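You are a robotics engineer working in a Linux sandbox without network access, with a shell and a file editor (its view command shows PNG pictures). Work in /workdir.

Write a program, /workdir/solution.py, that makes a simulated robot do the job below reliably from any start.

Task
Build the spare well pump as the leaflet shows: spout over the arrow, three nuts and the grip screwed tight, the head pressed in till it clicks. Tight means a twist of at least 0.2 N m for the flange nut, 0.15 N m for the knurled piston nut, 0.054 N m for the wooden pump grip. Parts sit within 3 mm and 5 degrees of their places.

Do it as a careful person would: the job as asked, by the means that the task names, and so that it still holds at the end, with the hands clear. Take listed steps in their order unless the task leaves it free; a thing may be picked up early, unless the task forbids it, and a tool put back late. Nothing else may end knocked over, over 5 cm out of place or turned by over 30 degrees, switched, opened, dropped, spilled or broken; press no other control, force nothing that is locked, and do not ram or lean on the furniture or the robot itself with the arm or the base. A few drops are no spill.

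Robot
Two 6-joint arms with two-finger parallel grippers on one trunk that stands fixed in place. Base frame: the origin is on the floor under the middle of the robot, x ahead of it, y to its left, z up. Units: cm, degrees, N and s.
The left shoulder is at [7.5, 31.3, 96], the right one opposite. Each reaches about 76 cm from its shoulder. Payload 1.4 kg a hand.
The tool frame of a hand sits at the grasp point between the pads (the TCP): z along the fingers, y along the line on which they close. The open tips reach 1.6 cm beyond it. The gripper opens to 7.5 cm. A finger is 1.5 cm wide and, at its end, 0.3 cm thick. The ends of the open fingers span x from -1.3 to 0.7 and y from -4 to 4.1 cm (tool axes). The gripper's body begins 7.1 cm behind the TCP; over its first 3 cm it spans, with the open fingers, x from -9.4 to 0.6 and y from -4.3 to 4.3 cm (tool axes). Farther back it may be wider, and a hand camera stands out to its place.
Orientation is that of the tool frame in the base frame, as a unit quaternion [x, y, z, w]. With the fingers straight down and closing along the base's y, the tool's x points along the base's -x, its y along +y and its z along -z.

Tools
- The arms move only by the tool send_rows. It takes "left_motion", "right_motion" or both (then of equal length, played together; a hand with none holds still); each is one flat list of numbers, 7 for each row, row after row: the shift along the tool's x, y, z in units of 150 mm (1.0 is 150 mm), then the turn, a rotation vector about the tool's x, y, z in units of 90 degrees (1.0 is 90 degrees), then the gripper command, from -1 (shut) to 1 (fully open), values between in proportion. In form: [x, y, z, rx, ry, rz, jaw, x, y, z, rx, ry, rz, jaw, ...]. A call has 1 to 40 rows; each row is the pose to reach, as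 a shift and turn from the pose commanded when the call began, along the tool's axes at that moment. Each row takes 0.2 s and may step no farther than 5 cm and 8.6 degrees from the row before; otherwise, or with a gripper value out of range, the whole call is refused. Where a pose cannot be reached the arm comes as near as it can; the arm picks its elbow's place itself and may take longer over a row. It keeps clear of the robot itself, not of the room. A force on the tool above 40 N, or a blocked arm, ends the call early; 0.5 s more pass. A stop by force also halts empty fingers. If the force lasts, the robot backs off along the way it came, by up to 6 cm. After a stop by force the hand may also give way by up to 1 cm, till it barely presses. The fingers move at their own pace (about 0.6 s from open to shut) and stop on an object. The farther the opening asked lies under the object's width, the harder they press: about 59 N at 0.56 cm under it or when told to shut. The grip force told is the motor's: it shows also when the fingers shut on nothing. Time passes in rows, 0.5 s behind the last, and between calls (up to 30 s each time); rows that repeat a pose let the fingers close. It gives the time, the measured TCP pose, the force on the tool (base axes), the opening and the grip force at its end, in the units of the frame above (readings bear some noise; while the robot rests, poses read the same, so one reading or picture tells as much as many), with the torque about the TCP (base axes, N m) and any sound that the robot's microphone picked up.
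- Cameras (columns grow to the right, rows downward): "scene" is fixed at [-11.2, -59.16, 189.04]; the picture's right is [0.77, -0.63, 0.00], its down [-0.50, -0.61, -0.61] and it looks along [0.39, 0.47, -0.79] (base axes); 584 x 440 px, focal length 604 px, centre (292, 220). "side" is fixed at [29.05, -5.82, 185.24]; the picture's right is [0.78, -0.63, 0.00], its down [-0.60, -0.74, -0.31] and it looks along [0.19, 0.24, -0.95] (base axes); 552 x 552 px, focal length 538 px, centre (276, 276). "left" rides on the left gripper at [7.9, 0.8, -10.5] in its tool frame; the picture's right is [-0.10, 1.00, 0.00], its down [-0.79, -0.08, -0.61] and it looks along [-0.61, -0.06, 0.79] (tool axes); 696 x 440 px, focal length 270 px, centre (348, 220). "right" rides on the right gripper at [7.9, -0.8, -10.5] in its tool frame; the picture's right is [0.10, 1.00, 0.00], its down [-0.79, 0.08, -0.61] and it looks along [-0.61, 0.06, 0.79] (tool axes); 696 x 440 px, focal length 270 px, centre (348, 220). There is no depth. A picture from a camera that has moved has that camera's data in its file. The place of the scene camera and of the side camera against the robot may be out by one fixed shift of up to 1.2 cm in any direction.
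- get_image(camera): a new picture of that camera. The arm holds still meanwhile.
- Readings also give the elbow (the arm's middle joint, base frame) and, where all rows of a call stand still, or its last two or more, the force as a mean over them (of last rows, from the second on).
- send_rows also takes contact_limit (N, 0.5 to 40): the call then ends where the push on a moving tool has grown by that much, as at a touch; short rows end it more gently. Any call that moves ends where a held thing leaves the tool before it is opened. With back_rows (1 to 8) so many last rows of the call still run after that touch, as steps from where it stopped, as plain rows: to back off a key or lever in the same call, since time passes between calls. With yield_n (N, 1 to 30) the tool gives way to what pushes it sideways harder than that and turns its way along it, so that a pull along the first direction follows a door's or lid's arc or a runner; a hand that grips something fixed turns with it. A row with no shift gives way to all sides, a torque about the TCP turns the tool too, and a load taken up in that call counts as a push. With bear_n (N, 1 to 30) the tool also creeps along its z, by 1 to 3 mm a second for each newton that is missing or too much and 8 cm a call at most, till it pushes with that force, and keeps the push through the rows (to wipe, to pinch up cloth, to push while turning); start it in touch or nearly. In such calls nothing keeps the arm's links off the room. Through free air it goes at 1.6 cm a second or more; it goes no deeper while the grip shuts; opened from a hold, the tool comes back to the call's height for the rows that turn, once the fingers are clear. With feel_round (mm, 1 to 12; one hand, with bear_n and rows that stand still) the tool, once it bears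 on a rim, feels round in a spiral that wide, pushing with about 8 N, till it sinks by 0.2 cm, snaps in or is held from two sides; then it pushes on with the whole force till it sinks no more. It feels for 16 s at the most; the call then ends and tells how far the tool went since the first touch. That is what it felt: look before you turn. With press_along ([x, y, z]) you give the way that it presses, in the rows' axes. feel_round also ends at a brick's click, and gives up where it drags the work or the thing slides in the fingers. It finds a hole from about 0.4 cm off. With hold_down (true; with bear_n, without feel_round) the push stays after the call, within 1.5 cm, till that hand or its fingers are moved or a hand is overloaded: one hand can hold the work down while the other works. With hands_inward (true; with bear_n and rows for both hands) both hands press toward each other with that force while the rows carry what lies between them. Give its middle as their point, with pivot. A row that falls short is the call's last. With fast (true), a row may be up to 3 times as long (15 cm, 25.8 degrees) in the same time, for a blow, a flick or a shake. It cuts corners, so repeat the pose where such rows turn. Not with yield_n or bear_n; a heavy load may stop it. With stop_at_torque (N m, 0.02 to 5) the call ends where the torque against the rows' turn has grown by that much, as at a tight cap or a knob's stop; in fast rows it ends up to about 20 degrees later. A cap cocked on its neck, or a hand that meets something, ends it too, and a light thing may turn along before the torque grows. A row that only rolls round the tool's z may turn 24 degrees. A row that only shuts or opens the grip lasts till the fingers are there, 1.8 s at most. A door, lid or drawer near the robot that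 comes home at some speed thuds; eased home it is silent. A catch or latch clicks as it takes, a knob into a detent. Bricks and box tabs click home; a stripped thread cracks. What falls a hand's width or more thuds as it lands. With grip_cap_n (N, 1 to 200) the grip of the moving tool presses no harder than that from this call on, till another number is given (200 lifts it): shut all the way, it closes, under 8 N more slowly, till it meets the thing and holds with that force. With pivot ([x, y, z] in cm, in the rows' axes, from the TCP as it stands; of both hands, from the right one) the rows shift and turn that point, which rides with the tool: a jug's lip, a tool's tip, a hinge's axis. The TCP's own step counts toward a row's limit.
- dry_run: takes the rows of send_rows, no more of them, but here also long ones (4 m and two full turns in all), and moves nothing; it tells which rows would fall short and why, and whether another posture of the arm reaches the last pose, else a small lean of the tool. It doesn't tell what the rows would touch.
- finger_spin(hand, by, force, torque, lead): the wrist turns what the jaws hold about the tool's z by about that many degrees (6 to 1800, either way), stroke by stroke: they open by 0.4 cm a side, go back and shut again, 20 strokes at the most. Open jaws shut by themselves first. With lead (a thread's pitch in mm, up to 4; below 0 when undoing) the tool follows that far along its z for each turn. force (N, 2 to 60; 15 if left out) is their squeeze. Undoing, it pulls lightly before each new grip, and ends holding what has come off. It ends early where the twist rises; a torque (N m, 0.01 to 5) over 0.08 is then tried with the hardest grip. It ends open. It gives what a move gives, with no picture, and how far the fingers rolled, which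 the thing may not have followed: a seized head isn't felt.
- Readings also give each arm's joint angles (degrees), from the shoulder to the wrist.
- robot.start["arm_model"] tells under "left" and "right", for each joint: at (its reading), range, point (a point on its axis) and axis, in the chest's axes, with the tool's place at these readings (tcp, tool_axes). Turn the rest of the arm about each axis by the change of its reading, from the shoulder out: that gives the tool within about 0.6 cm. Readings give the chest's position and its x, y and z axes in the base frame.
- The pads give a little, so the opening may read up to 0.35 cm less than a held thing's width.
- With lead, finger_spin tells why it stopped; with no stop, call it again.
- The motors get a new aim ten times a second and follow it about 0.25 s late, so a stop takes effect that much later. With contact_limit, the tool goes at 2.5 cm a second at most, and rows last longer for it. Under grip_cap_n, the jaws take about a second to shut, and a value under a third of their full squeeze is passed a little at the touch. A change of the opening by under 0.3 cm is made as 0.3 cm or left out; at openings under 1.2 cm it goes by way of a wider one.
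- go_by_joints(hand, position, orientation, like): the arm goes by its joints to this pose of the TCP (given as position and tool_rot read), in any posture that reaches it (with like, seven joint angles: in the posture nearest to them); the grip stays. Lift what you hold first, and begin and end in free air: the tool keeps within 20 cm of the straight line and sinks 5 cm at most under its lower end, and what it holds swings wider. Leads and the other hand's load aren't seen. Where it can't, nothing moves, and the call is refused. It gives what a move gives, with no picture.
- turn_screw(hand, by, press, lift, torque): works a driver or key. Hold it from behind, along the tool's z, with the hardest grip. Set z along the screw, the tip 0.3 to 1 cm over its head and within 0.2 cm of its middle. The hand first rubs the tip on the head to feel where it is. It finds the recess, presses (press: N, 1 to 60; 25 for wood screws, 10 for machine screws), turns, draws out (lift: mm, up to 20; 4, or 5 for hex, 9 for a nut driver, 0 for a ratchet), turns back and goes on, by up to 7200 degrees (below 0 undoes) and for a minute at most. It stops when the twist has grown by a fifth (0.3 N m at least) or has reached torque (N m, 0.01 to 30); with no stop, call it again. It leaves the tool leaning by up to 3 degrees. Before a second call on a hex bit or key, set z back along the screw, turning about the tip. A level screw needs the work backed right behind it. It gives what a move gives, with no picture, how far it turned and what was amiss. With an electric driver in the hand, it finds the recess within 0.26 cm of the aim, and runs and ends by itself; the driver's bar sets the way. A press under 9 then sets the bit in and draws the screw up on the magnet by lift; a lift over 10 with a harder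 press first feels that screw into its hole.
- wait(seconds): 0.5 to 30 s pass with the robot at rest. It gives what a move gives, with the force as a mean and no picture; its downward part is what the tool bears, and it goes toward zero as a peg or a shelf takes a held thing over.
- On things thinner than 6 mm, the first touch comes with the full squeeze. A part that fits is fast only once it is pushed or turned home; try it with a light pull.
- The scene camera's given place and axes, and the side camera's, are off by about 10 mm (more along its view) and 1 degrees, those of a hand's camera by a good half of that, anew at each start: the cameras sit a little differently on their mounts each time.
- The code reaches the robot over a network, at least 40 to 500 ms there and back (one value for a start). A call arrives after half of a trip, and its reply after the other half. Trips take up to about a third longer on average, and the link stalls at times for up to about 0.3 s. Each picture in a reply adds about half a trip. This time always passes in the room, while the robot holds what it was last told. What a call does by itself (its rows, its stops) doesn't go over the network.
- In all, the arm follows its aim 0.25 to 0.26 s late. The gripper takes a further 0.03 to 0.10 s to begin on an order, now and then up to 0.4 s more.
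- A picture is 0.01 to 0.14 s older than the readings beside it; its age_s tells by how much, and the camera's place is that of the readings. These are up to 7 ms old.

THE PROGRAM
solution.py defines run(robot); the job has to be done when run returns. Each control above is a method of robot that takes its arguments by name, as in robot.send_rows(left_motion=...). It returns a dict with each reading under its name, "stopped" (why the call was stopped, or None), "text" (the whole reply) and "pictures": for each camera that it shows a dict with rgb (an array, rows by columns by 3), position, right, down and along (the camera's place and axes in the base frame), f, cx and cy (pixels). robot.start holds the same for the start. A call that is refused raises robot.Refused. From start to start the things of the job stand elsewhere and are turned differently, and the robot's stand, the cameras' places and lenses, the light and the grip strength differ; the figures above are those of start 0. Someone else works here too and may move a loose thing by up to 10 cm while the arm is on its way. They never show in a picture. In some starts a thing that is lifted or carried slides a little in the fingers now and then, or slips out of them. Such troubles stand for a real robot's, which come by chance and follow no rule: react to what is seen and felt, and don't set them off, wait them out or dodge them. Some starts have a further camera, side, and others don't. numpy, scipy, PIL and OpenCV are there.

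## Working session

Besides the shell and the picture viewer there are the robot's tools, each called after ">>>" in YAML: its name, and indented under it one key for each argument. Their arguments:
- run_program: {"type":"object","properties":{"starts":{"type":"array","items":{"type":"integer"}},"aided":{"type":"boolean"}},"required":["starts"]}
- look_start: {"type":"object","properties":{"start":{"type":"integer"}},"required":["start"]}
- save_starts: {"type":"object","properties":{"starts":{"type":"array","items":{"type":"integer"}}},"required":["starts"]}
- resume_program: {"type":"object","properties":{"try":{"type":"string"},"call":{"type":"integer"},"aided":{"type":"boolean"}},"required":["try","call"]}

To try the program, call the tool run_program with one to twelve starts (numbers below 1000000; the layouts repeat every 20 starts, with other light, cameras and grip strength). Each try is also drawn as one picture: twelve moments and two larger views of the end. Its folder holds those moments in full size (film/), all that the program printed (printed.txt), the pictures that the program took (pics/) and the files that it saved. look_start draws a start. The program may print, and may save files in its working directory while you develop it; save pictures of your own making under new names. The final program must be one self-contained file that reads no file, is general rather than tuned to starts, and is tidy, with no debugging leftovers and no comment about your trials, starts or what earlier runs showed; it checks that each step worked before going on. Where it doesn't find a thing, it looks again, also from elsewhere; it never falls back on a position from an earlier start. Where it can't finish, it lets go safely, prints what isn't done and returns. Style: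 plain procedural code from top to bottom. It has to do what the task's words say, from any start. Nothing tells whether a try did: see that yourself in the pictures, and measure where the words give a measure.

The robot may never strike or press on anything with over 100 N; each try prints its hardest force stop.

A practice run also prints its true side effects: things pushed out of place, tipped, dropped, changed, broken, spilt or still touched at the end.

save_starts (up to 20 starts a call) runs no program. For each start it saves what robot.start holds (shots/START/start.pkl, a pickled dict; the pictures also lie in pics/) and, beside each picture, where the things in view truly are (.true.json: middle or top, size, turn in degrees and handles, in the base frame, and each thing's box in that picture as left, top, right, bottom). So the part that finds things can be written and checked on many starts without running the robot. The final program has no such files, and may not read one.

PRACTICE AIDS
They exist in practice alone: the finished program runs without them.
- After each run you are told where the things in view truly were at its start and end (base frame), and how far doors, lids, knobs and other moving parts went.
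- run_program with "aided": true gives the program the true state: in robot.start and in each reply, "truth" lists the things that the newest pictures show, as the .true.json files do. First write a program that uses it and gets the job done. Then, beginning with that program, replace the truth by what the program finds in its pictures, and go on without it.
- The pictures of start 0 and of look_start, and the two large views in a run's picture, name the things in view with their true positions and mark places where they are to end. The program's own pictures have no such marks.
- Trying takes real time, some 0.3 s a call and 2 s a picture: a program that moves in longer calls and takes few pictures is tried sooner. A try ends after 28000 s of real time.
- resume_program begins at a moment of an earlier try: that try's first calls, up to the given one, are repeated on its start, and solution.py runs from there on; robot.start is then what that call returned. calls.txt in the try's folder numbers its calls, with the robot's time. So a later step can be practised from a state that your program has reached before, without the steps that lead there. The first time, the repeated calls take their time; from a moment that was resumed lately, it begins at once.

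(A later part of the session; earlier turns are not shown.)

```bash
cd /workdir; cat src/g_plan.py src/h_move.py
```

```text
# ---------------------------------------------------------------- keeping clear

LEAFLET = shape([loft(level(rectangle(16.5, 45, -23, 23), -1.2), level(rectangle(31, 45, -23, 23), 27), WOOD)], 50.0)
TRUNK = shape([slab(rectangle(-20, 17.8, -45, 45), 50, 88, DARK), tube(10, 88, 140, DARK, x=-8)]
              + [tube(8, 88, 100, DARK, *shoulder(hand)[:2]) for hand in HANDS], 50.0)
# Balls that cover the gripper's body, its wrist and its camera: x, y, z and radius.
BALLS = np.array([(x, y, -8.2, 2.2) for x in (-7.4, -4.3, -1.2) for y in (-2.3, 2.3)]
                 + [(-4.4, 0, -12, 3.2), (-4.4, 0, -16.6, 3.6), (-8.5, 0, -16.6, 4.2), (0.5, 0, -11, 1.0),
                    (3, 0, -11, 0.8), (5.5, 0, -11, 0.8), (8.5, 0.8, -11.2, 1.6)])


def hand_balls(hand, poses, gap):
    """Middles and radii of balls that cover a hand and its forearm, for many poses."""
    points = [apply(shift(y=side * gap / 2), FINGERS[side].at[::3]) for side in (1, -1)]
    points += [[(x, side * (gap / 2 + 2.4), z) for x in (-9.3, -6, -2.5, 0.9) for z in (-6, -9)] for side in (1, -1)]
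    points = np.vstack(points)
    radii = np.r_[0.7 * np.clip(-(points[:, 2] + 1) / 5, 0, 1), BALLS[:, 3], np.full(5, 4.5)]
    points = np.vstack([points, BALLS[:, :3] * (1, SIDE[hand], 1)])
    middles = points @ poses[:, :3, :3].transpose(0, 2, 1) + poses[:, None, :3, 3]
    return np.concatenate([middles, forearm(hand, poses)], 1), radii


def carried(holder):
    """The parts that ride with a hand or with another part."""
    held = [name for name in PARTS if name in world.frames and world.frames[name].parent == holder]
    return held + [rider for name in held for rider in carried(name)]


def obstacles(skip=()):
    bodies = [(SHAPES[name], where(name)) for name in PARTS if name in world.frames and name not in skip]
    return bodies + ([(LEAFLET, where('board'))] if 'board' in world.frames else [])


def clearance(hand, poses, gap, bodies, load=(), other=None):
    """For each pose, how far a hand and its load are from the top, the bodies, the other hand and the end of reach."""
    poses = np.array(poses)
    readings = poses @ (inverse(where(hand)) @ shift(*world.errors[hand][18:]) @ world.read[hand])
    readings[:, :3, 3] -= world.errors[hand][18:]
    result = joints(hand, readings)[1] / 2 - 1
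    reached = result > -1
    if reached.any():
        poses = poses[reached]
        middles, radii = hand_balls(hand, poses, gap)
        if len(load):
            middles = np.concatenate([middles, load @ poses[:, :3, :3].transpose(0, 2, 1) + poses[:, None, :3, 3]], 1)
            radii = np.r_[radii, np.zeros(len(load))]
        points = middles.reshape(-1, 3)
        free = distance(points, bodies + [(TRUNK, np.eye(4))], 8.5) - np.tile(0.7 * (radii == BALLS[-1, 3]), len(poses))
        free = np.minimum(free, points[:, 2] - ground(points) + 0.3)
        if other is not None:
            free = np.minimum(free, distance_to_hand(points, OTHER[hand], other))
        result[reached] = np.minimum(result[reached], (free.reshape(len(poses), -1) - radii).min(1))
    return result


def distance_to_hand(points, hand, T):
    middles, radii = hand_balls(hand, T[None], world.gap[hand])
    result = distance(points, hand_bodies(T, world.gap[hand]), 8.5)
    for middle, radius in zip(middles[0][radii > 0.75], radii[radii > 0.75]):
        result = np.minimum(result, norm(points - middle) - radius)
    return result


def load_points(hand):
    points = [apply(inverse(where(hand)) @ where(name), SHAPES[name].at[::5]) for name in carried(hand)]
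    return np.vstack(points) if points else ()


def natural(hand, T, offset, share):
    """A pose moved from T toward the shoulder, aside and up, and turned by some share toward the arm's own direction."""
    out = unit((T[:3, 3] - shoulder(hand)) * (1, 1, 0))
    point = T[:3, 3] + offset @ np.array([-out, np.cross(Z, out), Z])
    pitch = between(T[:3, 2], -Z)
    easy = aim(point, bearing(out), pitch if carried(hand) else max(pitch, 45))
    T = shift(*point - T[:3, 3]) @ T
    return T @ pose(share * step_of(inverse(T) @ easy))


def find_way(hand, goal, gap):
    """The shortest of many ways by which a hand gets to a goal untouched, with its load over the table, or None."""
    start, bodies, load, other = where(hand), obstacles(carried(hand)), load_points(hand), where(OTHER[hand])
    ends = clearance(hand, [start, goal], gap, bodies, load, other) - 0.25
    chance, ways, top = np.random.default_rng(1), [[start, goal]], max(start[2, 3], goal[2, 3])
    for i in range(600):
        size, vias = 3 + i / 24, []
        for T in (start, goal):
            offset = size * chance.uniform((-0.5, -0.6, 0), (1, 0.6, 1)) * (1, i % 3 == 0, 1)
            vias.append(natural(hand, T, offset + (top - T[2, 3]) * chance.integers(2) * Z, max(chance.uniform(-0.5, 1), 0)))
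        ways.append([start] + (vias, vias[:1], vias[1:], vias)[i % 4] + [goal])
    if len(load):
        rim = min(inside_board(start[:3, 3]), inside_board(goal[:3, 3]), 0) - 0.1
        ways = [way for way in ways if min(inside_board(T[:3, 3]) for T in way) > rim]
    ways.sort(key=lambda way: sum(norm(b[:3, 3] - a[:3, 3]) for a, b in zip(way, way[1:])))
    for berth in (2.0, 0.6):
        for way in ways:
            poses = [start] + [T for a, b in zip(way, way[1:]) for T in glide(a, b, 1.5, 6.0)]
            gone = np.r_[0, np.cumsum(norm(np.diff([T[:3, 3] for T in poses], axis=0)))]
            need = np.minimum(berth, np.minimum(ends[0] + 0.15 * gone, ends[1] + 0.15 * (gone[-1] - gone)))
            if all((clearance(hand, poses[k::4], gap, bodies, load, other) >= need[k::4]).all()
                   for k in (2, 0, 1, 3) if k < len(poses)):
                return way[1:]
    return None


# ---------------------------------------------------------------- moving and looking

TRIM_LIMIT = np.array([1.5, 1.5, 1.5, 4, 4, 4])
# Degrees by which each joint trails its command per N m.
GIVE = np.degrees(1 / np.array([360, 360, 360, 13.5, 13.5, 13.5]))
# A thing counts as lost once it has been missed in this many pictures in a row.
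MISSES = 3


def note(reply):
    world.reply = reply
    world.clicked |= 'snap' in reply['text'] or 'click' in reply['text']
    for hand in HANDS:
        note_pose(hand, read_pose(reply, hand))
        world.gap[hand] = reply[hand + '_finger_gap']


def send(legs, **options):
    """Plays rows of (commanded pose, opening) for one hand or both, and tells whether all of them ran."""
    motion = {}
    for hand, rows in legs.items():
        back = inverse(world.sent[hand])
        motion[hand + '_motion'] = [float(value) for T, gap in rows
                                    for value in (*step_of(back @ T) / (15, 15, 15, 90, 90, 90), 2 * gap / OPEN - 1)]
    reply = world.robot.send_rows(**motion, **options)
    note(reply)
    done = not reply['stopped'] and 'out of reach' not in reply['text']
    for hand, rows in legs.items():
        world.sent[hand], world.jaw[hand] = rows[-1]
        if not done:
            world.sent[hand], world.trim[hand] = world.read[hand], np.eye(4)
    for hand, grasp in list(world.grasp.items()):
        if grasp.part == 'gasket' and 'left the tool' in (reply['stopped'] or '') or world.gap[hand] < grasp.least:
            release(hand)
            world.misses[grasp.part] = MISSES
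            raise Trouble(f'the {grasp.part} has slipped out of the {hand} hand')
    return done


def command(hand, T):
    return reading_for(hand, T) @ world.trim[hand]


def play(hand, poses, gap):
    return all(send({hand: [(T, gap) for T in poses[i:i + 40]]}) for i in range(0, len(poses), 40))


def go(hand, T, gap=None, step=2.0):
    """Moves a hand straight to a pose."""
    return play(hand, glide(world.sent[hand], command(hand, T), step, 8.2), world.jaw[hand] if gap is None else gap)


def miss(hand, T):
    """How far a hand is from a pose, with 8 degrees counted as a centimetre."""
    step = step_of(inverse(where(hand)) @ T)
    return max(norm(step[:3]), norm(step[3:]) / 8)


def settle(hand, T, marks, tolerance, upward=0.4):
    """Moves through free air until the marks, given in the tool's axes, truly are where the pose T puts them."""
    for _ in range(8):
        go(hand, T)
        misses = apply(T, marks) - apply(where(hand), marks)
        if norm(misses * (1, 1, upward)).max() < tolerance:
            break
        step = step_of(inverse(where(hand)) @ T)
        trim = step_of(world.trim[hand]) + step * (0.9 if norm(step[:3]) > 0.3 else 0.4)
        world.trim[hand] = pose(trim.clip(-TRIM_LIMIT, TRIM_LIMIT))


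def push(hand, stations, force):
    """Commands a hand so far beyond each (pose, point) that its soft joints put just this force on the point."""
    poses = [world.sent[hand]]
    for T, point in stations:
        reading = reading_for(hand, T)
        q = joints(hand, reading)[0]
        ideal, axes, _ = chain(hand, q)
        torques = np.degrees(axes.T @ np.r_[force, np.cross(point, force)]) / 100
        beyond = chain(hand, q + torques * (GIVE + world.errors[hand][12:18]))[0] @ inverse(ideal) @ reading
        poses += glide(poses[-1], beyond, 1.0, 3.0)
    return play(hand, poses[1:] + 3 * poses[-1:], world.jaw[hand])


def set_jaws(hand, gap, rows=1, **options):
    send({hand: [(world.sent[hand], min(gap, OPEN))] * rows}, **options)


def travel(hand, goal, gap=None, first=True):
    """Takes a hand through free air to a pose; if need be, the other hand gets out of the way."""
    for attempt in range(3):
        way = find_way(hand, goal, world.gap[hand] if gap is None else max(gap, world.gap[hand]))
        if not carried(hand):
            world.trim[hand] = np.eye(4)
        if way is not None and all(go(hand, T, gap, 4.0) for T in way):
            return
        if attempt == 0 and first and not carried(OTHER[hand]):
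            park(OTHER[hand], False)
        elif way is None:
            break
    raise Trouble(f'the {hand} hand finds no free way')


def park(hand, first=True):
    T = aim((27, 38 * SIDE[hand], 101), -10 * SIDE[hand], 20)
    if miss(hand, T) > 3:
        travel(hand, T, None, first)


def make_room(hand, goal):
    """Parks the other hand if it is idle and near to where this one is going."""
    other = OTHER[hand]
    middles, radii = hand_balls(hand, np.array([goal, goal @ shift(z=-4)]), OPEN)
    free = distance_to_hand(middles.reshape(-1, 3), other, where(other)).reshape(2, -1) - radii
    if free.min() < 3.9 and not carried(other):
        park(other)


def picture(hand):
    squeezed = [world.gap[holder] + 0.1 for holder, grasp in world.grasp.items() if grasp.part == 'gasket']
    SHAPES['gasket'] = gasket_shape(min(squeezed + [GASKET_WIDTH]) / GASKET_WIDTH)
    view = new_view(hand, world.robot.get_image(camera=hand)['pictures'][hand])
    paint(view)
    return view


def count_misses(report):
    for name, verdict in report.items():
        if name in PARTS and verdict.size > 40:
            world.misses[name] = world.misses[name] + 1 if poor(verdict) else 0


def look(hand):
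    view = picture(hand)
    view.report = digest(view)
    count_misses(view.report)
    return view


def look_both(hand):
    return look(OTHER[hand]), look(hand)


def watch(hand, point, partner):
    """Sets a hand's camera on a point, looking across the line of sight of the partner hand at the given pose."""
    poses = [aim(point, heading, pitch) @ shift(-1.5, 0, -far)
             for heading in range(-120, 121, 10) for pitch in (35, 50, 65, 80) for far in (7, 11, 15, 20)]
    free = clearance(hand, poses, OPEN, obstacles(), other=partner)
    bodies = hand_bodies(partner, world.gap[OTHER[hand]]) + obstacles(carried(OTHER[hand]))
    sight = unit((point - apply(partner, LENS[OTHER[hand]][:3, 3])) * (1, 1, 0))
    best = (-9, None)
    for T, room in zip(poses, free):
        if room > 2:
            eye = apply(T, LENS[hand][:3, 3])
            way = unit(point - eye)
            marks = point - 1.2 * way + np.outer((-0.5, 0, 0.5), np.cross(way, Z)) + 0.3 * Z
            score = (1 - abs(way @ sight) - 0.5 * abs(way[2] + 0.4) - hidden(eye, marks, bodies).mean()
                     - 0.03 * norm(point - eye) + 0.1 * min(room, 5) - 0.002 * miss(hand, T))
            best = max(best, (score, T), key=lambda entry: entry[0])
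    if best[1] is None:
        raise Trouble(f'the {hand} hand finds no place to watch from')
    if miss(hand, best[1]) > 2:
        travel(hand, best[1], OPEN)
```

```bash
cd /workdir; cat src/i_handle.py
```

```text
# ---------------------------------------------------------------- taking and setting down

# For each grasp: the part, the point on it between the pads, its width there, how far out on the pads, the squeeze.
GRASPS = {key: SimpleNamespace(part=part, point=np.array(point, float), width=width, pads=np.array([0.15, 0, out]),
                               squeeze=squeeze, opening=min(width + 1.8, OPEN), least=width - (0.6 if squeeze else 2))
          for key, part, point, width, out, squeeze in (
              ('stud1', 'foot', (0, -STUD_Y, 5.2), 0.76, 0.6, 200), ('stud2', 'foot', (0, STUD_Y, 5.2), 0.76, 0.6, 200),
              ('gasket', 'gasket', (0, 0, 0.15), GASKET_WIDTH, 1.2, None), ('poppet', 'poppet', (0, 0, 2.8), 1.26, 1.15, 30),
              ('barrel', 'barrel', (0, 0, 10.6), 5.56, 0.0, 200), ('nut1', 'nut1', (0, 0, 1.1), 2.62, 1.0, 30),
              ('nut2', 'nut2', (0, 0, 1.1), 2.62, 1.0, 30), ('piston', 'piston', (0, 0, 15.0), 0.78, 0.3, 200),
              ('neck', 'piston', (0, 0, 13.3), 0.78, 0.9, 200), ('shank', 'piston', (0, 0, 10.0), 0.78, 0.95, 7),
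              ('disc', 'piston', (0, 0, 0.15), 4.06, 1.1, 200), ('seal', 'seal', (0, 0, 1.25), 4.24, 1.15, 15),
              ('knurl', 'knurl', (0, 0, 2.05), 2.44, 0.9, 40), ('head', 'head', (0, 0, 1.3), 5.76, 0.9, 200),
              ('grip', 'grip', (0, 0, 2.77), 2.16, 0.2, 200))}


def hold_on(key, heading, pitch):
    """The tool's pose in a part's own frame when it has that grasp."""
    return aim(GRASPS[key].point, heading, pitch) @ shift(*-GRASPS[key].pads)


def heading_of(T):
    return wrap(bearing(T[:3, 1]) - 90)


def upright(hold, point, heading):
    """The tool's pose when a part, held as given, stands upright on a point."""
    return shift(*point) @ turn(Z, heading - heading_of(hold)) @ hold


def holds_for(key, T, pitches):
    """Ways to hold a part that is at the pose T: from all round if it stands, else with level jaws along it."""
    if T[2, 2] > 0.5:
        headings = (90, -90) if key in ('gasket', 'grip') else range(0, 360, 10)
        return [hold_on(key, heading, pitch) for pitch in pitches for heading in headings]
    return [inverse(T) @ aim(apply(T, GRASPS[key].point), bearing(T[:3, 2]) + back, pitch) @ shift(*-GRASPS[key].pads)
            for pitch in (0, 10, -10, 20, -20, 30, 40, 50) for back in (0, 180)]


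def room_to_take(hand, key, poses):
    """How free a hand is at each of these poses, on its way in and on its way up."""
    name, poses = GRASPS[key].part, np.array(poses)
    bodies = obstacles([name] + carried(name))
    return np.min([clearance(hand, P, GRASPS[key].opening, bodies) + extra
                   for P, extra in ((poses, 0.3), (poses @ shift(z=-4), -0.3), (shift(z=3) @ poses, 0))], 0)


def choose_hold(key, T, pitches, rate=None):
    """The hand and the hold that suit best at the pose T, and by rate(hand, holds) for what comes after, or None."""
    holds, best = np.array(holds_for(key, T, pitches)), (0, None)
    for hand in HANDS:
        free = room_to_take(hand, key, T @ holds)
        good = np.nonzero(free > 0.45)[0]
        if len(good):
            later = rate(hand, holds[good]) if rate else np.ones(len(good))
            scores = (np.minimum(free[good], 1.5) + joints(hand, T @ holds[good])[1].clip(max=30) / 40
                      + 2 * np.minimum(later, 1.5) - 0.3 * good / len(holds) - 9 * (later < 0.3))
            best = max(best, (scores.max(), (hand, holds[good[scores.argmax()]])), key=lambda entry: entry[0])
    return best[1]


def expect(name, *views):
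    if not any(name in view.report and view.report[name].size > 20 and not poor(view.report[name]) for view in views):
        world.misses[name] = MISSES
        raise Trouble(f'the {name} is not where it should be')


def reach(hand, key, hold):
    """Brings the open fingers round a part, looking on the way."""
    grasp = GRASPS[key]
    make_room(hand, where(grasp.part) @ hold)
    travel(hand, where(grasp.part) @ hold @ shift(z=-4), grasp.opening)
    if world.frames[grasp.part].parent is None:
        loosen(grasp.part, (0.15, 0.15, 0, 0, 0, 1), shift(*apply(where(grasp.part), grasp.point)))
    expect(grasp.part, look(hand))
    go(hand, where(grasp.part) @ hold @ shift(z=-1.5))
    view = look(hand)
    settle(hand, where(grasp.part) @ hold, [grasp.pads], 0.13, 1.0)
    return view


def shut_on(hand, grasp, squeeze):
    set_jaws(hand, 0.0, 3, grip_cap_n=squeeze)
    if abs(world.gap[hand] + 0.15 - grasp.width) > 0.45:
        raise Trouble(f'the {grasp.part} is not between the fingers')


def take_hold(hand, key):
    """Shuts the jaws on a part, which then rides with the hand, centred between the pads."""
    grasp = GRASPS[key]
    if key == 'gasket':
        set_jaws(hand, grasp.width - 0.8, 3)
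    else:
        shut_on(hand, grasp, grasp.squeeze)
    loosen(grasp.part, (0.06, 0.4, 0.06, 3, 1, 3), where(hand) @ shift(*grasp.pads))
    attach(grasp.part, hand)
    world.grasp[hand] = grasp
    for _ in range(2):
        across = where(hand)[:3, 1]
        points = apply(where(grasp.part), grasp.point + np.outer((-0.6, 0.6), Z))
        learn([across @ point_rows(grasp.part, point, hand) for point in points],
              (where(hand)[:3, 3] - points) @ across, (0.05, 0.05))


def release(hand, parent=None):
    """Notes that a hand holds nothing any more."""
    grasp = world.grasp.pop(hand)
    if world.frames[grasp.part].parent == hand:
        attach(grasp.part, parent)
    loosen(grasp.part, (0.1, 0.1, 0.1, 1, 1, 1))
    return grasp


def let_go(hand, parent=None):
    set_jaws(hand, release(hand, parent).opening, 2, grip_cap_n=200)
    withdraw(hand)


def withdraw(hand):
    world.trim[hand] = np.eye(4)
    go(hand, where(hand) @ shift(z=-4))


def slacken(hand, amount=1.0):
    """Allows that the held part has slid or swung between the pads."""
    grasp = world.grasp[hand]
    loosen(grasp.part, np.array((0.15, 0.02, 0.15, 0.4, 2.5, 0.4)) * amount, where(hand) @ shift(*grasp.pads))


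def pick(hand, key, hold):
    reach(hand, key, hold)
    take_hold(hand, key)
    go(hand, shift(z=3.5) @ where(hand))
    slacken(hand)
    expect(GRASPS[key].part, look(hand))


def take_from(hand, key, heading, pitch):
    """Takes hold of an upright part with the fingers toward heading; the other hand lets go of it."""
    name = GRASPS[key].part
    giver = world.frames[name].parent
    reach(hand, key, hold_on(key, heading - bearing(where(name)[:3, 0]), pitch))
    take_hold(hand, key)
    if giver in HANDS:
        let_go(giver)
        slacken(hand)
        look_both(hand)


def supposing(poses, test):
    """The outcome of a test if some parts were at other poses."""
    frames = world.frames
    world.frames = {**frames, **{name: SimpleNamespace(parent=None, T=T) for name, T in poses.items()}}
    outcome = test()
    world.frames = frames
    return outcome


def lanes():
    """Points along which the hands have to pass before the piston goes in."""
    ends = [(shoulder(hand), world.site) for hand in HANDS]
    for name in ('gasket', 'barrel'):
        if not on_seat(name):
            ends += [(shoulder('left'), where(name)[:3, 3]), (world.site, where(name)[:3, 3])]
    return np.vstack([np.linspace(a, b, 30) for a, b in ends])


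def spare_spots(name):
    """Free spots on the board, the handiest first."""
    spots = apply(where('board'), grid(np.arange(-12.5, 13, 2.5), np.arange(-38, 39, 2.5), 0))
    free = distance(spots + Z, obstacles([name] + carried(name)) + world.reserved, 12)
    far = np.min([norm((spots - shoulder(hand))[:, :2]) for hand in HANDS], 0)
    scores = free.clip(max=8) - 0.15 * np.abs(far - 42) - 0.08 * norm(spots - where(name)[:3, 3])
    if name == 'piston':
        scores += 0.7 * norm((spots[:, None] - lanes())[..., :2]).min(1).clip(max=17)
    order = np.argsort(-scores)
    return spots[order[(free > MARKS[name][2] + 2)[order]]]


def set_down(hand, test=lambda: True):
    """Sets the held part down on a free spot, if possible so that a test passes with it there."""
    name = world.grasp[hand].part
    ways = [np.eye(4)] + [shift(z=1.2) @ turn(Y, angle) for angle in (90, -90) if name == 'knurl']
    hold = upright(inverse(world.frames[name].T), (0, 0, 0), 0)
    choices = []
    for spot in spare_spots(name):
        for way in ways:
            poses = np.array([shift(*spot) @ turn(Z, angle) @ way for angle in range(0, 360, 15)])
            free = room_to_take(hand, name, poses @ hold)
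            if free.max() > 0.4:
                choices.append(poses[(np.minimum(free, 0.8) + joints(hand, poses @ hold)[1] / 100).argmax()])
                break
        if len(choices) == 60:
            break
    if not choices:
        raise Trouble(f'there is no place to set the {name} down')
    T = next((T for T in choices if supposing({name: T}, test)), choices[0])
    make_room(hand, T @ hold)
    travel(hand, shift(z=2) @ T @ hold)
    slacken(hand)
    look(hand)
    hold = upright(inverse(world.frames[name].T), (0, 0, 0), 0)
    settle(hand, shift(z=0.5) @ T @ hold, [world.grasp[hand].pads], 0.2, 1.0)
    go(hand, shift(z=-0.15) @ T @ hold, step=0.3)
    yaw = bearing((inverse(T) @ where(name))[:3, 0])
    let_go(hand)
    lay(name, T @ turn(Z, yaw))
    expect(name, look(hand))


def make_way(plan, keep=()):
    """Moves aside the loose parts that are in the way of a plan, and gives that plan, or None."""
    if plan():
        return plan()
    away = {name: shift(z=-99) for name in SMALL_PARTS if world.frames[name].parent is None and name not in keep}
    if supposing(away, plan):
        for name in sorted(away, key=lambda name: name == 'piston'):
            others = {other: away[other] for other in away if other != name}
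            if supposing(others, plan):
                away = others
        for name in list(away):
            del away[name]
            move_aside(name, partial(supposing, away, plan), keep)
    return plan()


def move_aside(name, test, keep=()):
    if name == 'piston' and where(name)[2, 2] < 0.5:
        return stand_piston(test, keep)
    taker = make_way(lambda: choose_hold(name, where(name), SEATS[name].pitches + (25, 15)), (name, *keep))
    if not taker:
        raise Trouble(f'the {name} is out of reach')
    pick(taker[0], name, taker[1])
    set_down(taker[0], test)


def stand_piston(test, keep):
    """Raises the lying piston by its rod, which turns between the lightly shut pads, and stands it on the board."""
    T = where('piston')
    rim, point = apply(T, unit(T[2, :3] * (-1, -1, 0)) * 2.03), apply(T, GRASPS['shank'].point)
    arc = [turn(unit(np.cross(T[:3, 2], Z)), share * between(T[:3, 2], Z), rim) for share in np.linspace(0, 1, 16)]
    shifts = [shift(*apply(A, point) - point) for A in arc]
    shifts.append(shift(z=4) @ shifts[-1])

    def rate(hand, holds):
        return np.min([clearance(hand, S @ T @ holds, 1.0, obstacles(['piston']) + [(DISC, A @ T)])
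                       for S, A in zip(shifts[1::3], arc[1::3] + arc[-1:])], 0)

    taker = make_way(lambda: choose_hold('shank', T, (), rate), ('piston', *keep))
    if not taker:
        raise Trouble('the piston is out of reach')
    hand, hold = taker
    reach(hand, 'shank', hold)
    for _ in range(5):
        take_hold(hand, 'shank')
        if world.reply[hand + '_grip_force'] < 13:
            break
        set_jaws(hand, release(hand).opening, 2)
    else:
        raise Trouble('the fingers press too hard on the rod')
    start = where(hand)
    send({hand: [(command(hand, S @ start), 0.0) for S in shifts + shifts[-1:] * 3]})
    trailing = turn(unit(np.cross(Z, T[:3, 2])), 2 * world.reply[hand + '_grip_force'])
    hanging = shift(*apply(where(hand), GRASPS['shank'].pads)) @ trailing @ shift(*-GRASPS['shank'].point)
    set_frame('piston', hand, inverse(where(hand)) @ hanging, (0.05, 0.05, 0.3, 0.5, 0.5, 0.1))
    slacken(hand, 2)
    expect('piston', look(hand))
    set_down(hand, test)


# ---------------------------------------------------------------- fitting parts together

# For each part: what it goes on and where it enters that, how far down it sinks by itself and how far in the end,
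# how closely it has to be lined up, and the pitches and the headings, for the left hand, that suit for it.
SEATS = {name: SimpleNamespace(base=base, point=point, rest=rest, home=home, tolerance=tolerance, pitches=pitches,
                               headings=headings)
         for name, base, point, rest, home, tolerance, pitches, headings in (
             ('gasket', 'foot', (0, 0, STUD_TOP), 2.9, 2.9, 0.07, (35, 25, 45), (-90,)),
             ('poppet', 'foot', (0, 0, FLANGE_TOP), 1.54, 1.54, 0.08, (40, 30, 50), (-50, -70, -30)),
             ('barrel', 'foot', (0, 0, STUD_TOP), 2.6, 2.6, 0.07, (45, 55, 35, 65), (-50,)),
             ('nut1', 'foot', (0, -STUD_Y, STUD_TOP), 0.97, 1.8, 0.06, (50, 45, 40), (-55, -35, -15, 5)),
             ('nut2', 'foot', (0, STUD_Y, STUD_TOP), 0.97, 1.8, 0.06, (50, 45, 40), (-55, -35, -15, 5)),
             ('piston', 'barrel', (0, 0, BARREL_HEIGHT), 10.2, 10.2, 0.08, (70, 60, 80), (-45, -30, -60)),
             ('seal', 'piston', (0, 0, ROD_TOP), 15.05, 15.05, 0.07, (45, 35, 55), (-45, -30, -60)),
             ('knurl', 'piston', (0, 0, ROD_TOP), 14.1, 14.81, 0.06, (50, 40, 55), (-45, -30, -60)),
             ('head', 'piston', (0, 0, ROD_TOP), 6.4, 6.85, 0.06, (45, 35, 55), (-40, -30, -55)),
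             ('grip', 'piston', (0, 0, ROD_TOP), 1.03, 1.42, 0.06, (45, 40, 50, 35), (-45, -55, -35)))}


def entry(name):
    return apply(where(SEATS[name].base), SEATS[name].point)


def depth_of(name):
    return (entry(name) - where(name)[:3, 3]) @ where(SEATS[name].base)[:3, 2]


def on_seat(name, margin=0.0):
    """Tells whether a part has entered its seat, or is within a margin of that."""
    return (name in SEATS and SEATS[name].base in world.frames and name in world.frames
            and norm((where(name)[:3, 3] - entry(name))[:2]) < 0.6 + margin
            and 0.2 - margin < depth_of(name) < SEATS[name].home + 0.6)


def seat(name, depth, doubt):
    """Enters a part as sitting at some depth on its seat."""
    base = SEATS[name].base
    yaw = bearing((inverse(where(base)) @ where(name))[:3, 0])
    set_frame(name, base, shift(*SEATS[name].point) @ shift(z=-depth) @ turn(Z, yaw), doubt)


def over_seat(name, hold, heading, height):
    """The tool's pose when a part, held as given, is at some height over its entry, the fingers toward heading."""
    T = upright(hold, entry(name) + height * Z, heading)
    if name in ('gasket', 'barrel'):
        period = 360 if name == 'barrel' else 180
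        skew = bearing(where('foot')[:3, 0]) - bearing((T @ inverse(hold))[:3, 0])
        T = turn(Z, (skew + period / 2) % period - period / 2, entry(name)) @ T
    return T


def held_at(name, heading, height):
    return over_seat(name, inverse(world.frames[name].T), heading, height)


def holes(name):
    """The points of a held part that have to meet their counterparts, in the tool's axes."""
    ys = (STUD_Y, -STUD_Y) if name in ('gasket', 'barrel') else (0,)
    return apply(world.frames[name].T, [(0, y, 0) for y in ys])


def room_at_seat(name, hand, holds, heading):
    """For each hold on a part, how free the hand is over the seat and where it lets go."""
    bodies = obstacles([name] + carried(name) + ['piston'] * (SEATS[name].base == 'piston'))
    lowest = {'seal': 6.5, 'knurl': 6.0}.get(name, SEATS[name].rest)
    return np.min([clearance(hand, [over_seat(name, hold, heading, height) for hold in holds], GRASPS[name].opening, bodies)
                   + extra for height, extra in ((2, 0), (-lowest, 0.8))], 0)


def plan_fetch(name):
    """The hand, the hold and the heading at the seat for a part, or None."""
    def rates(hand, holds):
        return np.array([room_at_seat(name, hand, holds, heading * SIDE[hand]).clip(max=1.5) - 0.05 * i
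                         for i, heading in enumerate(SEATS[name].headings)])

    taker = choose_hold(name, where(name), SEATS[name].pitches, lambda hand, holds: rates(hand, holds).max(0))
    return taker and (*taker, SEATS[name].headings[rates(taker[0], taker[1:]).argmax()] * SIDE[taker[0]])


def fetch(name):
    """Takes a part and brings it over its seat, with the other hand's camera on it; gives hand and heading."""
    for _ in range(3):
        plan = not (name == 'piston' and where(name)[2, 2] < 0.5) and make_way(partial(plan_fetch, name), (name,))
        if plan:
            break
        move_aside(name, partial(plan_fetch, name))
    else:
        raise Trouble(f'no hand can bring the {name} to its place')
    hand, hold, heading = plan
    pick(hand, name, hold)
    if room_at_seat(name, hand, [inverse(world.frames[name].T)], heading)[0] < 0:
        raise Trouble(f'the {name} has swung too far in the fingers')
    make_room(hand, held_at(name, heading, 2))
    travel(hand, held_at(name, heading, 2))
    watch(OTHER[hand], entry(name), where(hand))
    slacken(hand)
    expect(name, *look_both(hand))
    return hand, heading


def enter(hand, name, heading, depths=(0.7,)):
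    """Lines a held part up over its seat with both cameras and lets it in by the first few millimetres."""
    tolerance = SEATS[name].tolerance
    for _ in range(5):
        for _ in range(5):
            settle(hand, held_at(name, heading, 0.35), holes(name), 0.8 * tolerance)
            look_both(hand)
            misses = apply(held_at(name, heading, 0.35), holes(name)) - apply(where(hand), holes(name))
            if norm(misses * (1, 1, 0.3)).max() < tolerance:
                break
        for depth in depths:
            go(hand, held_at(name, heading, -depth), step=0.15)
            slacken(hand)
            look_both(hand)
            if (apply(where(hand), holes(name))[:, 2] > entry(name)[2] - depth + 0.4).any():
                break
        else:
            return
        go(hand, held_at(name, heading, 0.8), step=0.3)
        slacken(hand)
        look_both(hand)
    raise Trouble(f'the {name} does not go in')


def bring_in(name):
    """Ends with a part in a hand and entered into its seat; gives hand and heading."""
    def rate(hand, holds):
        return np.array([1.5 - abs(heading_of(where(name) @ hold) + 50 * SIDE[hand]) / 60 for hold in holds])

    if on_seat(name):
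        taker = choose_hold(name, where(name), SEATS[name].pitches, rate)
        if not taker:
            raise Trouble(f'the {name} is out of reach')
        hand, hold = taker
        reach(hand, name, hold)
        take_hold(hand, name)
        watch(OTHER[hand], entry(name), where(hand))
        return hand, heading_of(where(hand))
    hand, heading = fetch(name)
    enter(hand, name, heading, (0.7, 2.1) if carried(name) else (0.7,))
    return hand, heading
```

```bash
cd /workdir; cat src/j_screw.py src/k_foot.py
```

```text
# ---------------------------------------------------------------- screwing

def find_on_seat(name, views):
    """Finds how far down its stud or rod a part sits, and lets it ride with that from now on."""
    depths = np.arange(SEATS[name].home - 1.6, SEATS[name].home + 0.3, 0.05)
    scores = match(SHAPES[name], where(SEATS[name].base) @ shift(*SEATS[name].point), -np.outer(depths, Z),
                   [(view, uncovered(view, view.hands)) for view in views], 0.05)
    seat(name, depths[scores.argmax()], (0.03, 0.03, 0.1, 1, 1, 0.1))
    for view in views:
        view.report = digest(view)
    expect(name, *views)


def plan_strokes(hand, key, pitches):
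    """The hold and the widest free range of headings for turning a part clockwise about its axis, or None."""
    name, other = GRASPS[key].part, where(OTHER[hand]) if carried(OTHER[hand]) else None
    headings, bodies, best = np.arange(130, -131, -5), obstacles([name, 'seal'] if name == 'knurl' else [name]), (0, None)
    for pitch in pitches:
        job = SimpleNamespace(key=key, hold=hold_on(key, 0, pitch), gap=GRASPS[key].width + 1.4)
        poses = np.array([stroke_pose(job, heading) for heading in headings])
        sunk = shift(z=0 if name == 'piston' else depth_of(name) - SEATS[name].home) @ poses
        free = np.minimum(*(clearance(hand, P, job.gap, bodies, other=other) for P in (poses, sunk)))
        free[1:][np.abs(np.diff(joints(hand, poses)[0][:, :3], axis=0)).max(1) > 7] = 0
        for count in range(5, 18):
            room = np.lib.stride_tricks.sliding_window_view(free, count).min(1)
            score = count + 10 * min(room.max(), 0.7) + min(room.max(), 2)
            if room.max() > 0.2 and score > best[0]:
                windows = np.nonzero(room > room.max() - 0.08)[0]
                job.first = headings[windows[len(windows) // 2]]
                job.last = job.first - 5 * (count - 1)
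                best = (score, job)
    return best[1]


def find_strokes(hand, key, pitches):
    job = make_way(partial(plan_strokes, hand, key, pitches))
    if not job:
        raise Trouble(f'the {hand} hand has no room to turn the {GRASPS[key].part}')
    return job


def stroke_pose(job, heading):
    grasp = GRASPS[job.key]
    return shift(*apply(where(grasp.part), grasp.point) - grasp.point + 0.3 * Z) @ turn(Z, heading) @ job.hold


def sweep(hand, job, start, end, gap, count=5):
    """Rows that work the jaws and then take a hand round the job's axis, easing in and out."""
    shares = (1 - np.cos(np.linspace(0, np.pi, count + 1))) / 2
    return [(command(hand, stroke_pose(job, start + share * (end - start))), gap) for share in shares]


def begin_strokes(hand, job):
    middle = (job.first + job.last) / 2
    travel(hand, stroke_pose(job, middle) @ shift(z=-3), job.gap)
    expect(GRASPS[job.key].part, look(hand))
    settle(hand, stroke_pose(job, middle), [GRASPS[job.key].pads], 0.15, 1.0)
    world.trim[hand] = pose(step_of(world.trim[hand]) * (0.5, 0.5, 0.5, 0, 0, 0))
    send({hand: sweep(hand, job, middle, job.first, job.gap)}, fast=True)


def three_strokes(jobs):
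    """Turns parts on by three quick strokes, with one hand or with both; after a stop the hands begin anew."""
    legs = {}
    for hand, job in jobs.items():
        shut = 0.1 if job.key == 'neck' else GRASPS[job.key].width - 0.35
        legs[hand] = 3 * (sweep(hand, job, job.first, job.last, shut) + sweep(hand, job, job.last, job.first, job.gap))
    if not send(legs, fast=True):
        for hand, job in jobs.items():
            set_jaws(hand, job.gap, 2)
            go(hand, shift(z=0.3) @ where(hand) @ shift(z=-3))
            look(hand)
        for hand, job in jobs.items():
            begin_strokes(hand, job)


def run_down(jobs):
    """Turns nuts down their threads until they sink no farther."""
    depths = {hand: [] for hand in jobs}
    for hand, job in jobs.items():
        begin_strokes(hand, job)
    while jobs:
        three_strokes(jobs)
        things_may_slide(1)
        for hand, job in list(jobs.items()):
            loosen(job.key, (0, 0, 0.1, 0, 0, 0))
            if OTHER[hand] in world.grasp:
                slacken(OTHER[hand], 0.5)
            look(hand)
            depths[hand].append(depth_of(job.key))
            stalled = len(depths[hand]) > 3 and depths[hand][-1] < max(depths[hand][:-3]) + 0.05
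            if stalled and depths[hand][-1] < SEATS[job.key].home - 0.25:
                raise Trouble(f'the {job.key} does not run down its thread')
            if stalled or depths[hand][-1] > SEATS[job.key].home - 0.02:
                jobs = {other: jobs[other] for other in jobs if other != hand}


def twist_on(hand):
    return world.reply[hand + '_wrist_torque'][2]


def tighten(hand, job, twist):
    """Slow strokes with the hardest grip, whose pads slip before a thread suffers, until three have met this twist."""
    end, felt = max(job.last, job.first - 55), []
    while sum(value > twist for value in felt) < 3:
        if len(felt) == 20:
            raise Trouble(f'the {job.key} does not get tight')
        go(hand, stroke_pose(job, job.first), job.gap)
        shut_on(hand, GRASPS[job.key], 200)
        rows = sweep(hand, job, job.first, end, 0.0, 10)
        send({hand: rows + rows[-1:] * 3})
        loaded = twist_on(hand)
        set_jaws(hand, job.gap, 4)
        felt.append(loaded - twist_on(hand))
        go(hand, stroke_pose(job, end))
        send({hand: sweep(hand, job, end, job.first, job.gap)}, fast=True)
        things_may_slide(1.5)
        loosen(job.key, (0, 0, 0.03, 0, 0, 0))
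        if OTHER[hand] in world.grasp:
            slacken(OTHER[hand], 0.5)
        look(hand)
    if depth_of(job.key) < SEATS[job.key].home - 0.25:
        raise Trouble(f'the {job.key} is stuck above its seat')
    withdraw(hand)


# ---------------------------------------------------------------- bringing the foot within reach of both hands

# Drawn by a stud, the foot turns about a point this far along the line of its studs; the pull that it takes.
TRAIL, PULL = 18.0, 11.0


def strain(points):
    """How far a place for the foot is outside of where both hands work at ease."""
    far = np.max([norm((points - shoulder(hand))[..., :2]) for hand in HANDS], 0)
    return np.max([far - 56.5, points[..., 0] - 52.5, 50.5 - points[..., 0], 0 * far], 0)


def foot_goal():
    """The nearest handy pose at which the foot is free on the board, its arrow toward the robot."""
    outline = SHAPES['foot'].at[::10] * (-1, -1, 0)
    bodies = obstacles(['foot', *SMALL_PARTS, *carried('foot')]) + world.fixtures
    spots = grid(np.arange(46, 70), np.arange(-12, 25), BOARD_TOP)
    for spot in spots[np.argsort(4 * strain(spots) + norm(spots - where('foot')[:3, 3]))]:
        if inside_board(outline + spot).min() > 0 and distance(outline + spot + 2 * Z, bodies, 6).min() > 4.5:
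            return shift(*spot) @ turn(Z, 180)
    raise Trouble('there is no room for the foot')


def dragged(T, key, way):
    """The poses through which the foot goes when a stud is drawn along a straight way."""
    poses, count = [T], int(norm(way)) + 1
    for _ in range(count):
        stud = apply(poses[-1], GRASPS[key].point)
        line = unit((stud - poses[-1][:3, 3]) * (1, 1, 0))
        angle = np.degrees(np.cross(line, way / count)[2] / TRAIL)
        poses.append(shift(*way / count) @ turn(Z, angle, stud) @ poses[-1])
    return poses


def next_drag(T, goal):
    """Which stud to draw next and along what way, or None if the foot is near enough to its goal."""
    skew = wrap(bearing(goal[:3, 0]) - bearing(T[:3, 0]))
    near = norm((goal - T)[:2, 3])
    if abs(skew) < 10 and (near < 1.5 or near < 4 and strain(T[:3, 3]) < 2):
        return None
    ahead = goal @ turn(Z, np.clip(skew, -50, 50) - skew)
    ways = {key: (apply(ahead, GRASPS[key].point) - apply(T, GRASPS[key].point)) * (1, 1, 0) for key in ('stud1', 'stud2')}
    for key, way in ways.items():
        across = np.cross(Z, unit((apply(T, GRASPS[key].point) - T[:3, 3]) * (1, 1, 0)))
        way += across * np.clip(skew / 15, -5, 5) * (abs(skew) > 30)
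    key = max(ways, key=lambda key: norm(ways[key]))
    return key, ways[key] * min(1, 12 / norm(ways[key]))


def foot_track(goal):
    poses = [where('foot')]
    for _ in range(20):
        drag = next_drag(poses[-1], goal)
        if drag:
            poses += dragged(poses[-1], *drag)[2::2]
    return [(SHAPES['foot'], T) for T in poses + [goal]]


def off_track(name, track):
    """Tells whether a part is out of the way of the foot, and, if it is the standing piston, of the hands."""
    points = apply(where(name), SHAPES[name].at[::5])
    points[:, 2] = BOARD_TOP + 0.7
    if name == 'piston' and where(name)[2, 2] > 0.5:
        return distance(points, track, 9).min() > 5 and norm((lanes() - points[0])[:, :2]).min() > 8
    return distance(points, track, 9).min() > 2


def find_foot(hand, guess, stud):
    """Finds how the foot has turned about the stud by which it was drawn."""
    view, moves = picture(hand), grid(*[np.arange(-1.5, 1.6, 0.3)] * 2, 0)
    turned = [turn(Z, angle, stud) @ guess for angle in range(-24, 25, 3)]
    masked = [(view, uncovered(view, view.hands))]
    scores = np.array([match(SHAPES['foot'], T, moves, masked, 0.15) for T in turned])
    i, j = np.unravel_index(scores.argmax(), scores.shape)
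    lay('foot', shift(*moves[j]) @ turned[i])
    view.report = digest(view)
    expect('foot', view)


def plan_drag(goal):
    """The stud, the way, the hand and the hold for the next drag, or None."""
    key, way = next_drag(where('foot'), goal)
    other = 'stud1' if key == 'stud2' else 'stud2'
    for key, way in ((key, way), (key, way / 2), (other, 6 * unit((goal - where('foot'))[:3, 3]))):
        poses, point = dragged(where('foot'), key, way), GRASPS[key].point

        def rate(hand, holds):
            return np.min([clearance(hand, shift(*apply(T, point) - apply(poses[0], point)) @ poses[0] @ holds,
                                     GRASPS[key].opening, obstacles(['foot']) + [(FAR_STUD[key], T)]) - 0.5
                           for T in (poses[0], poses[len(poses) // 2], poses[-1])], 0)

        taker = choose_hold(key, poses[0], (40, 30, 50, 60), rate)
        if taker:
            return key, way, *taker
    return None


def drag(key, way, hand, hold):
    reach(hand, key, hold)
    shut_on(hand, GRASPS[key], 200)
    start, stud = where(hand), apply(where('foot'), GRASPS[key].point)
    steps = np.linspace(0, 1, int(norm(way) / 0.7) + 2)
    for share, pull in ((steps[:1], PULL), (steps[1:], PULL), (steps[-1:], 0)):
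        if not push(hand, [(shift(*way * s) @ start, stud + way * s) for s in share], pull * unit(way)):
            break
    moved = (where(hand) - start)[:3, 3] * (1, 1, 0)
    set_jaws(hand, GRASPS[key].opening, 2)
    go(hand, shift(z=3) @ where(hand) @ shift(z=-5))
    find_foot(hand, dragged(where('foot'), key, moved)[-1], stud + moved)


def place_foot():
    goal = foot_goal()
    world.site = goal[:3, 3]
    for _ in range(30):
        if not next_drag(where('foot'), goal):
            world.site, world.reserved = where('foot')[:3, 3], world.fixtures
            return
        track = foot_track(goal)
        world.reserved = world.fixtures + track[::3] + track[-1:]
        blocking = [name for name in SMALL_PARTS if not on_seat(name) and not off_track(name, track)]
        if blocking:
            name = min(blocking, key=lambda name: where(name)[0, 3] - 50 * (name == 'piston'))
            move_aside(name, partial(off_track, name, track))
        else:
            plan = make_way(partial(plan_drag, goal))
            if not plan:
                raise Trouble('the foot is out of reach')
            drag(*plan)
    raise Trouble('the foot does not get to its place')
```

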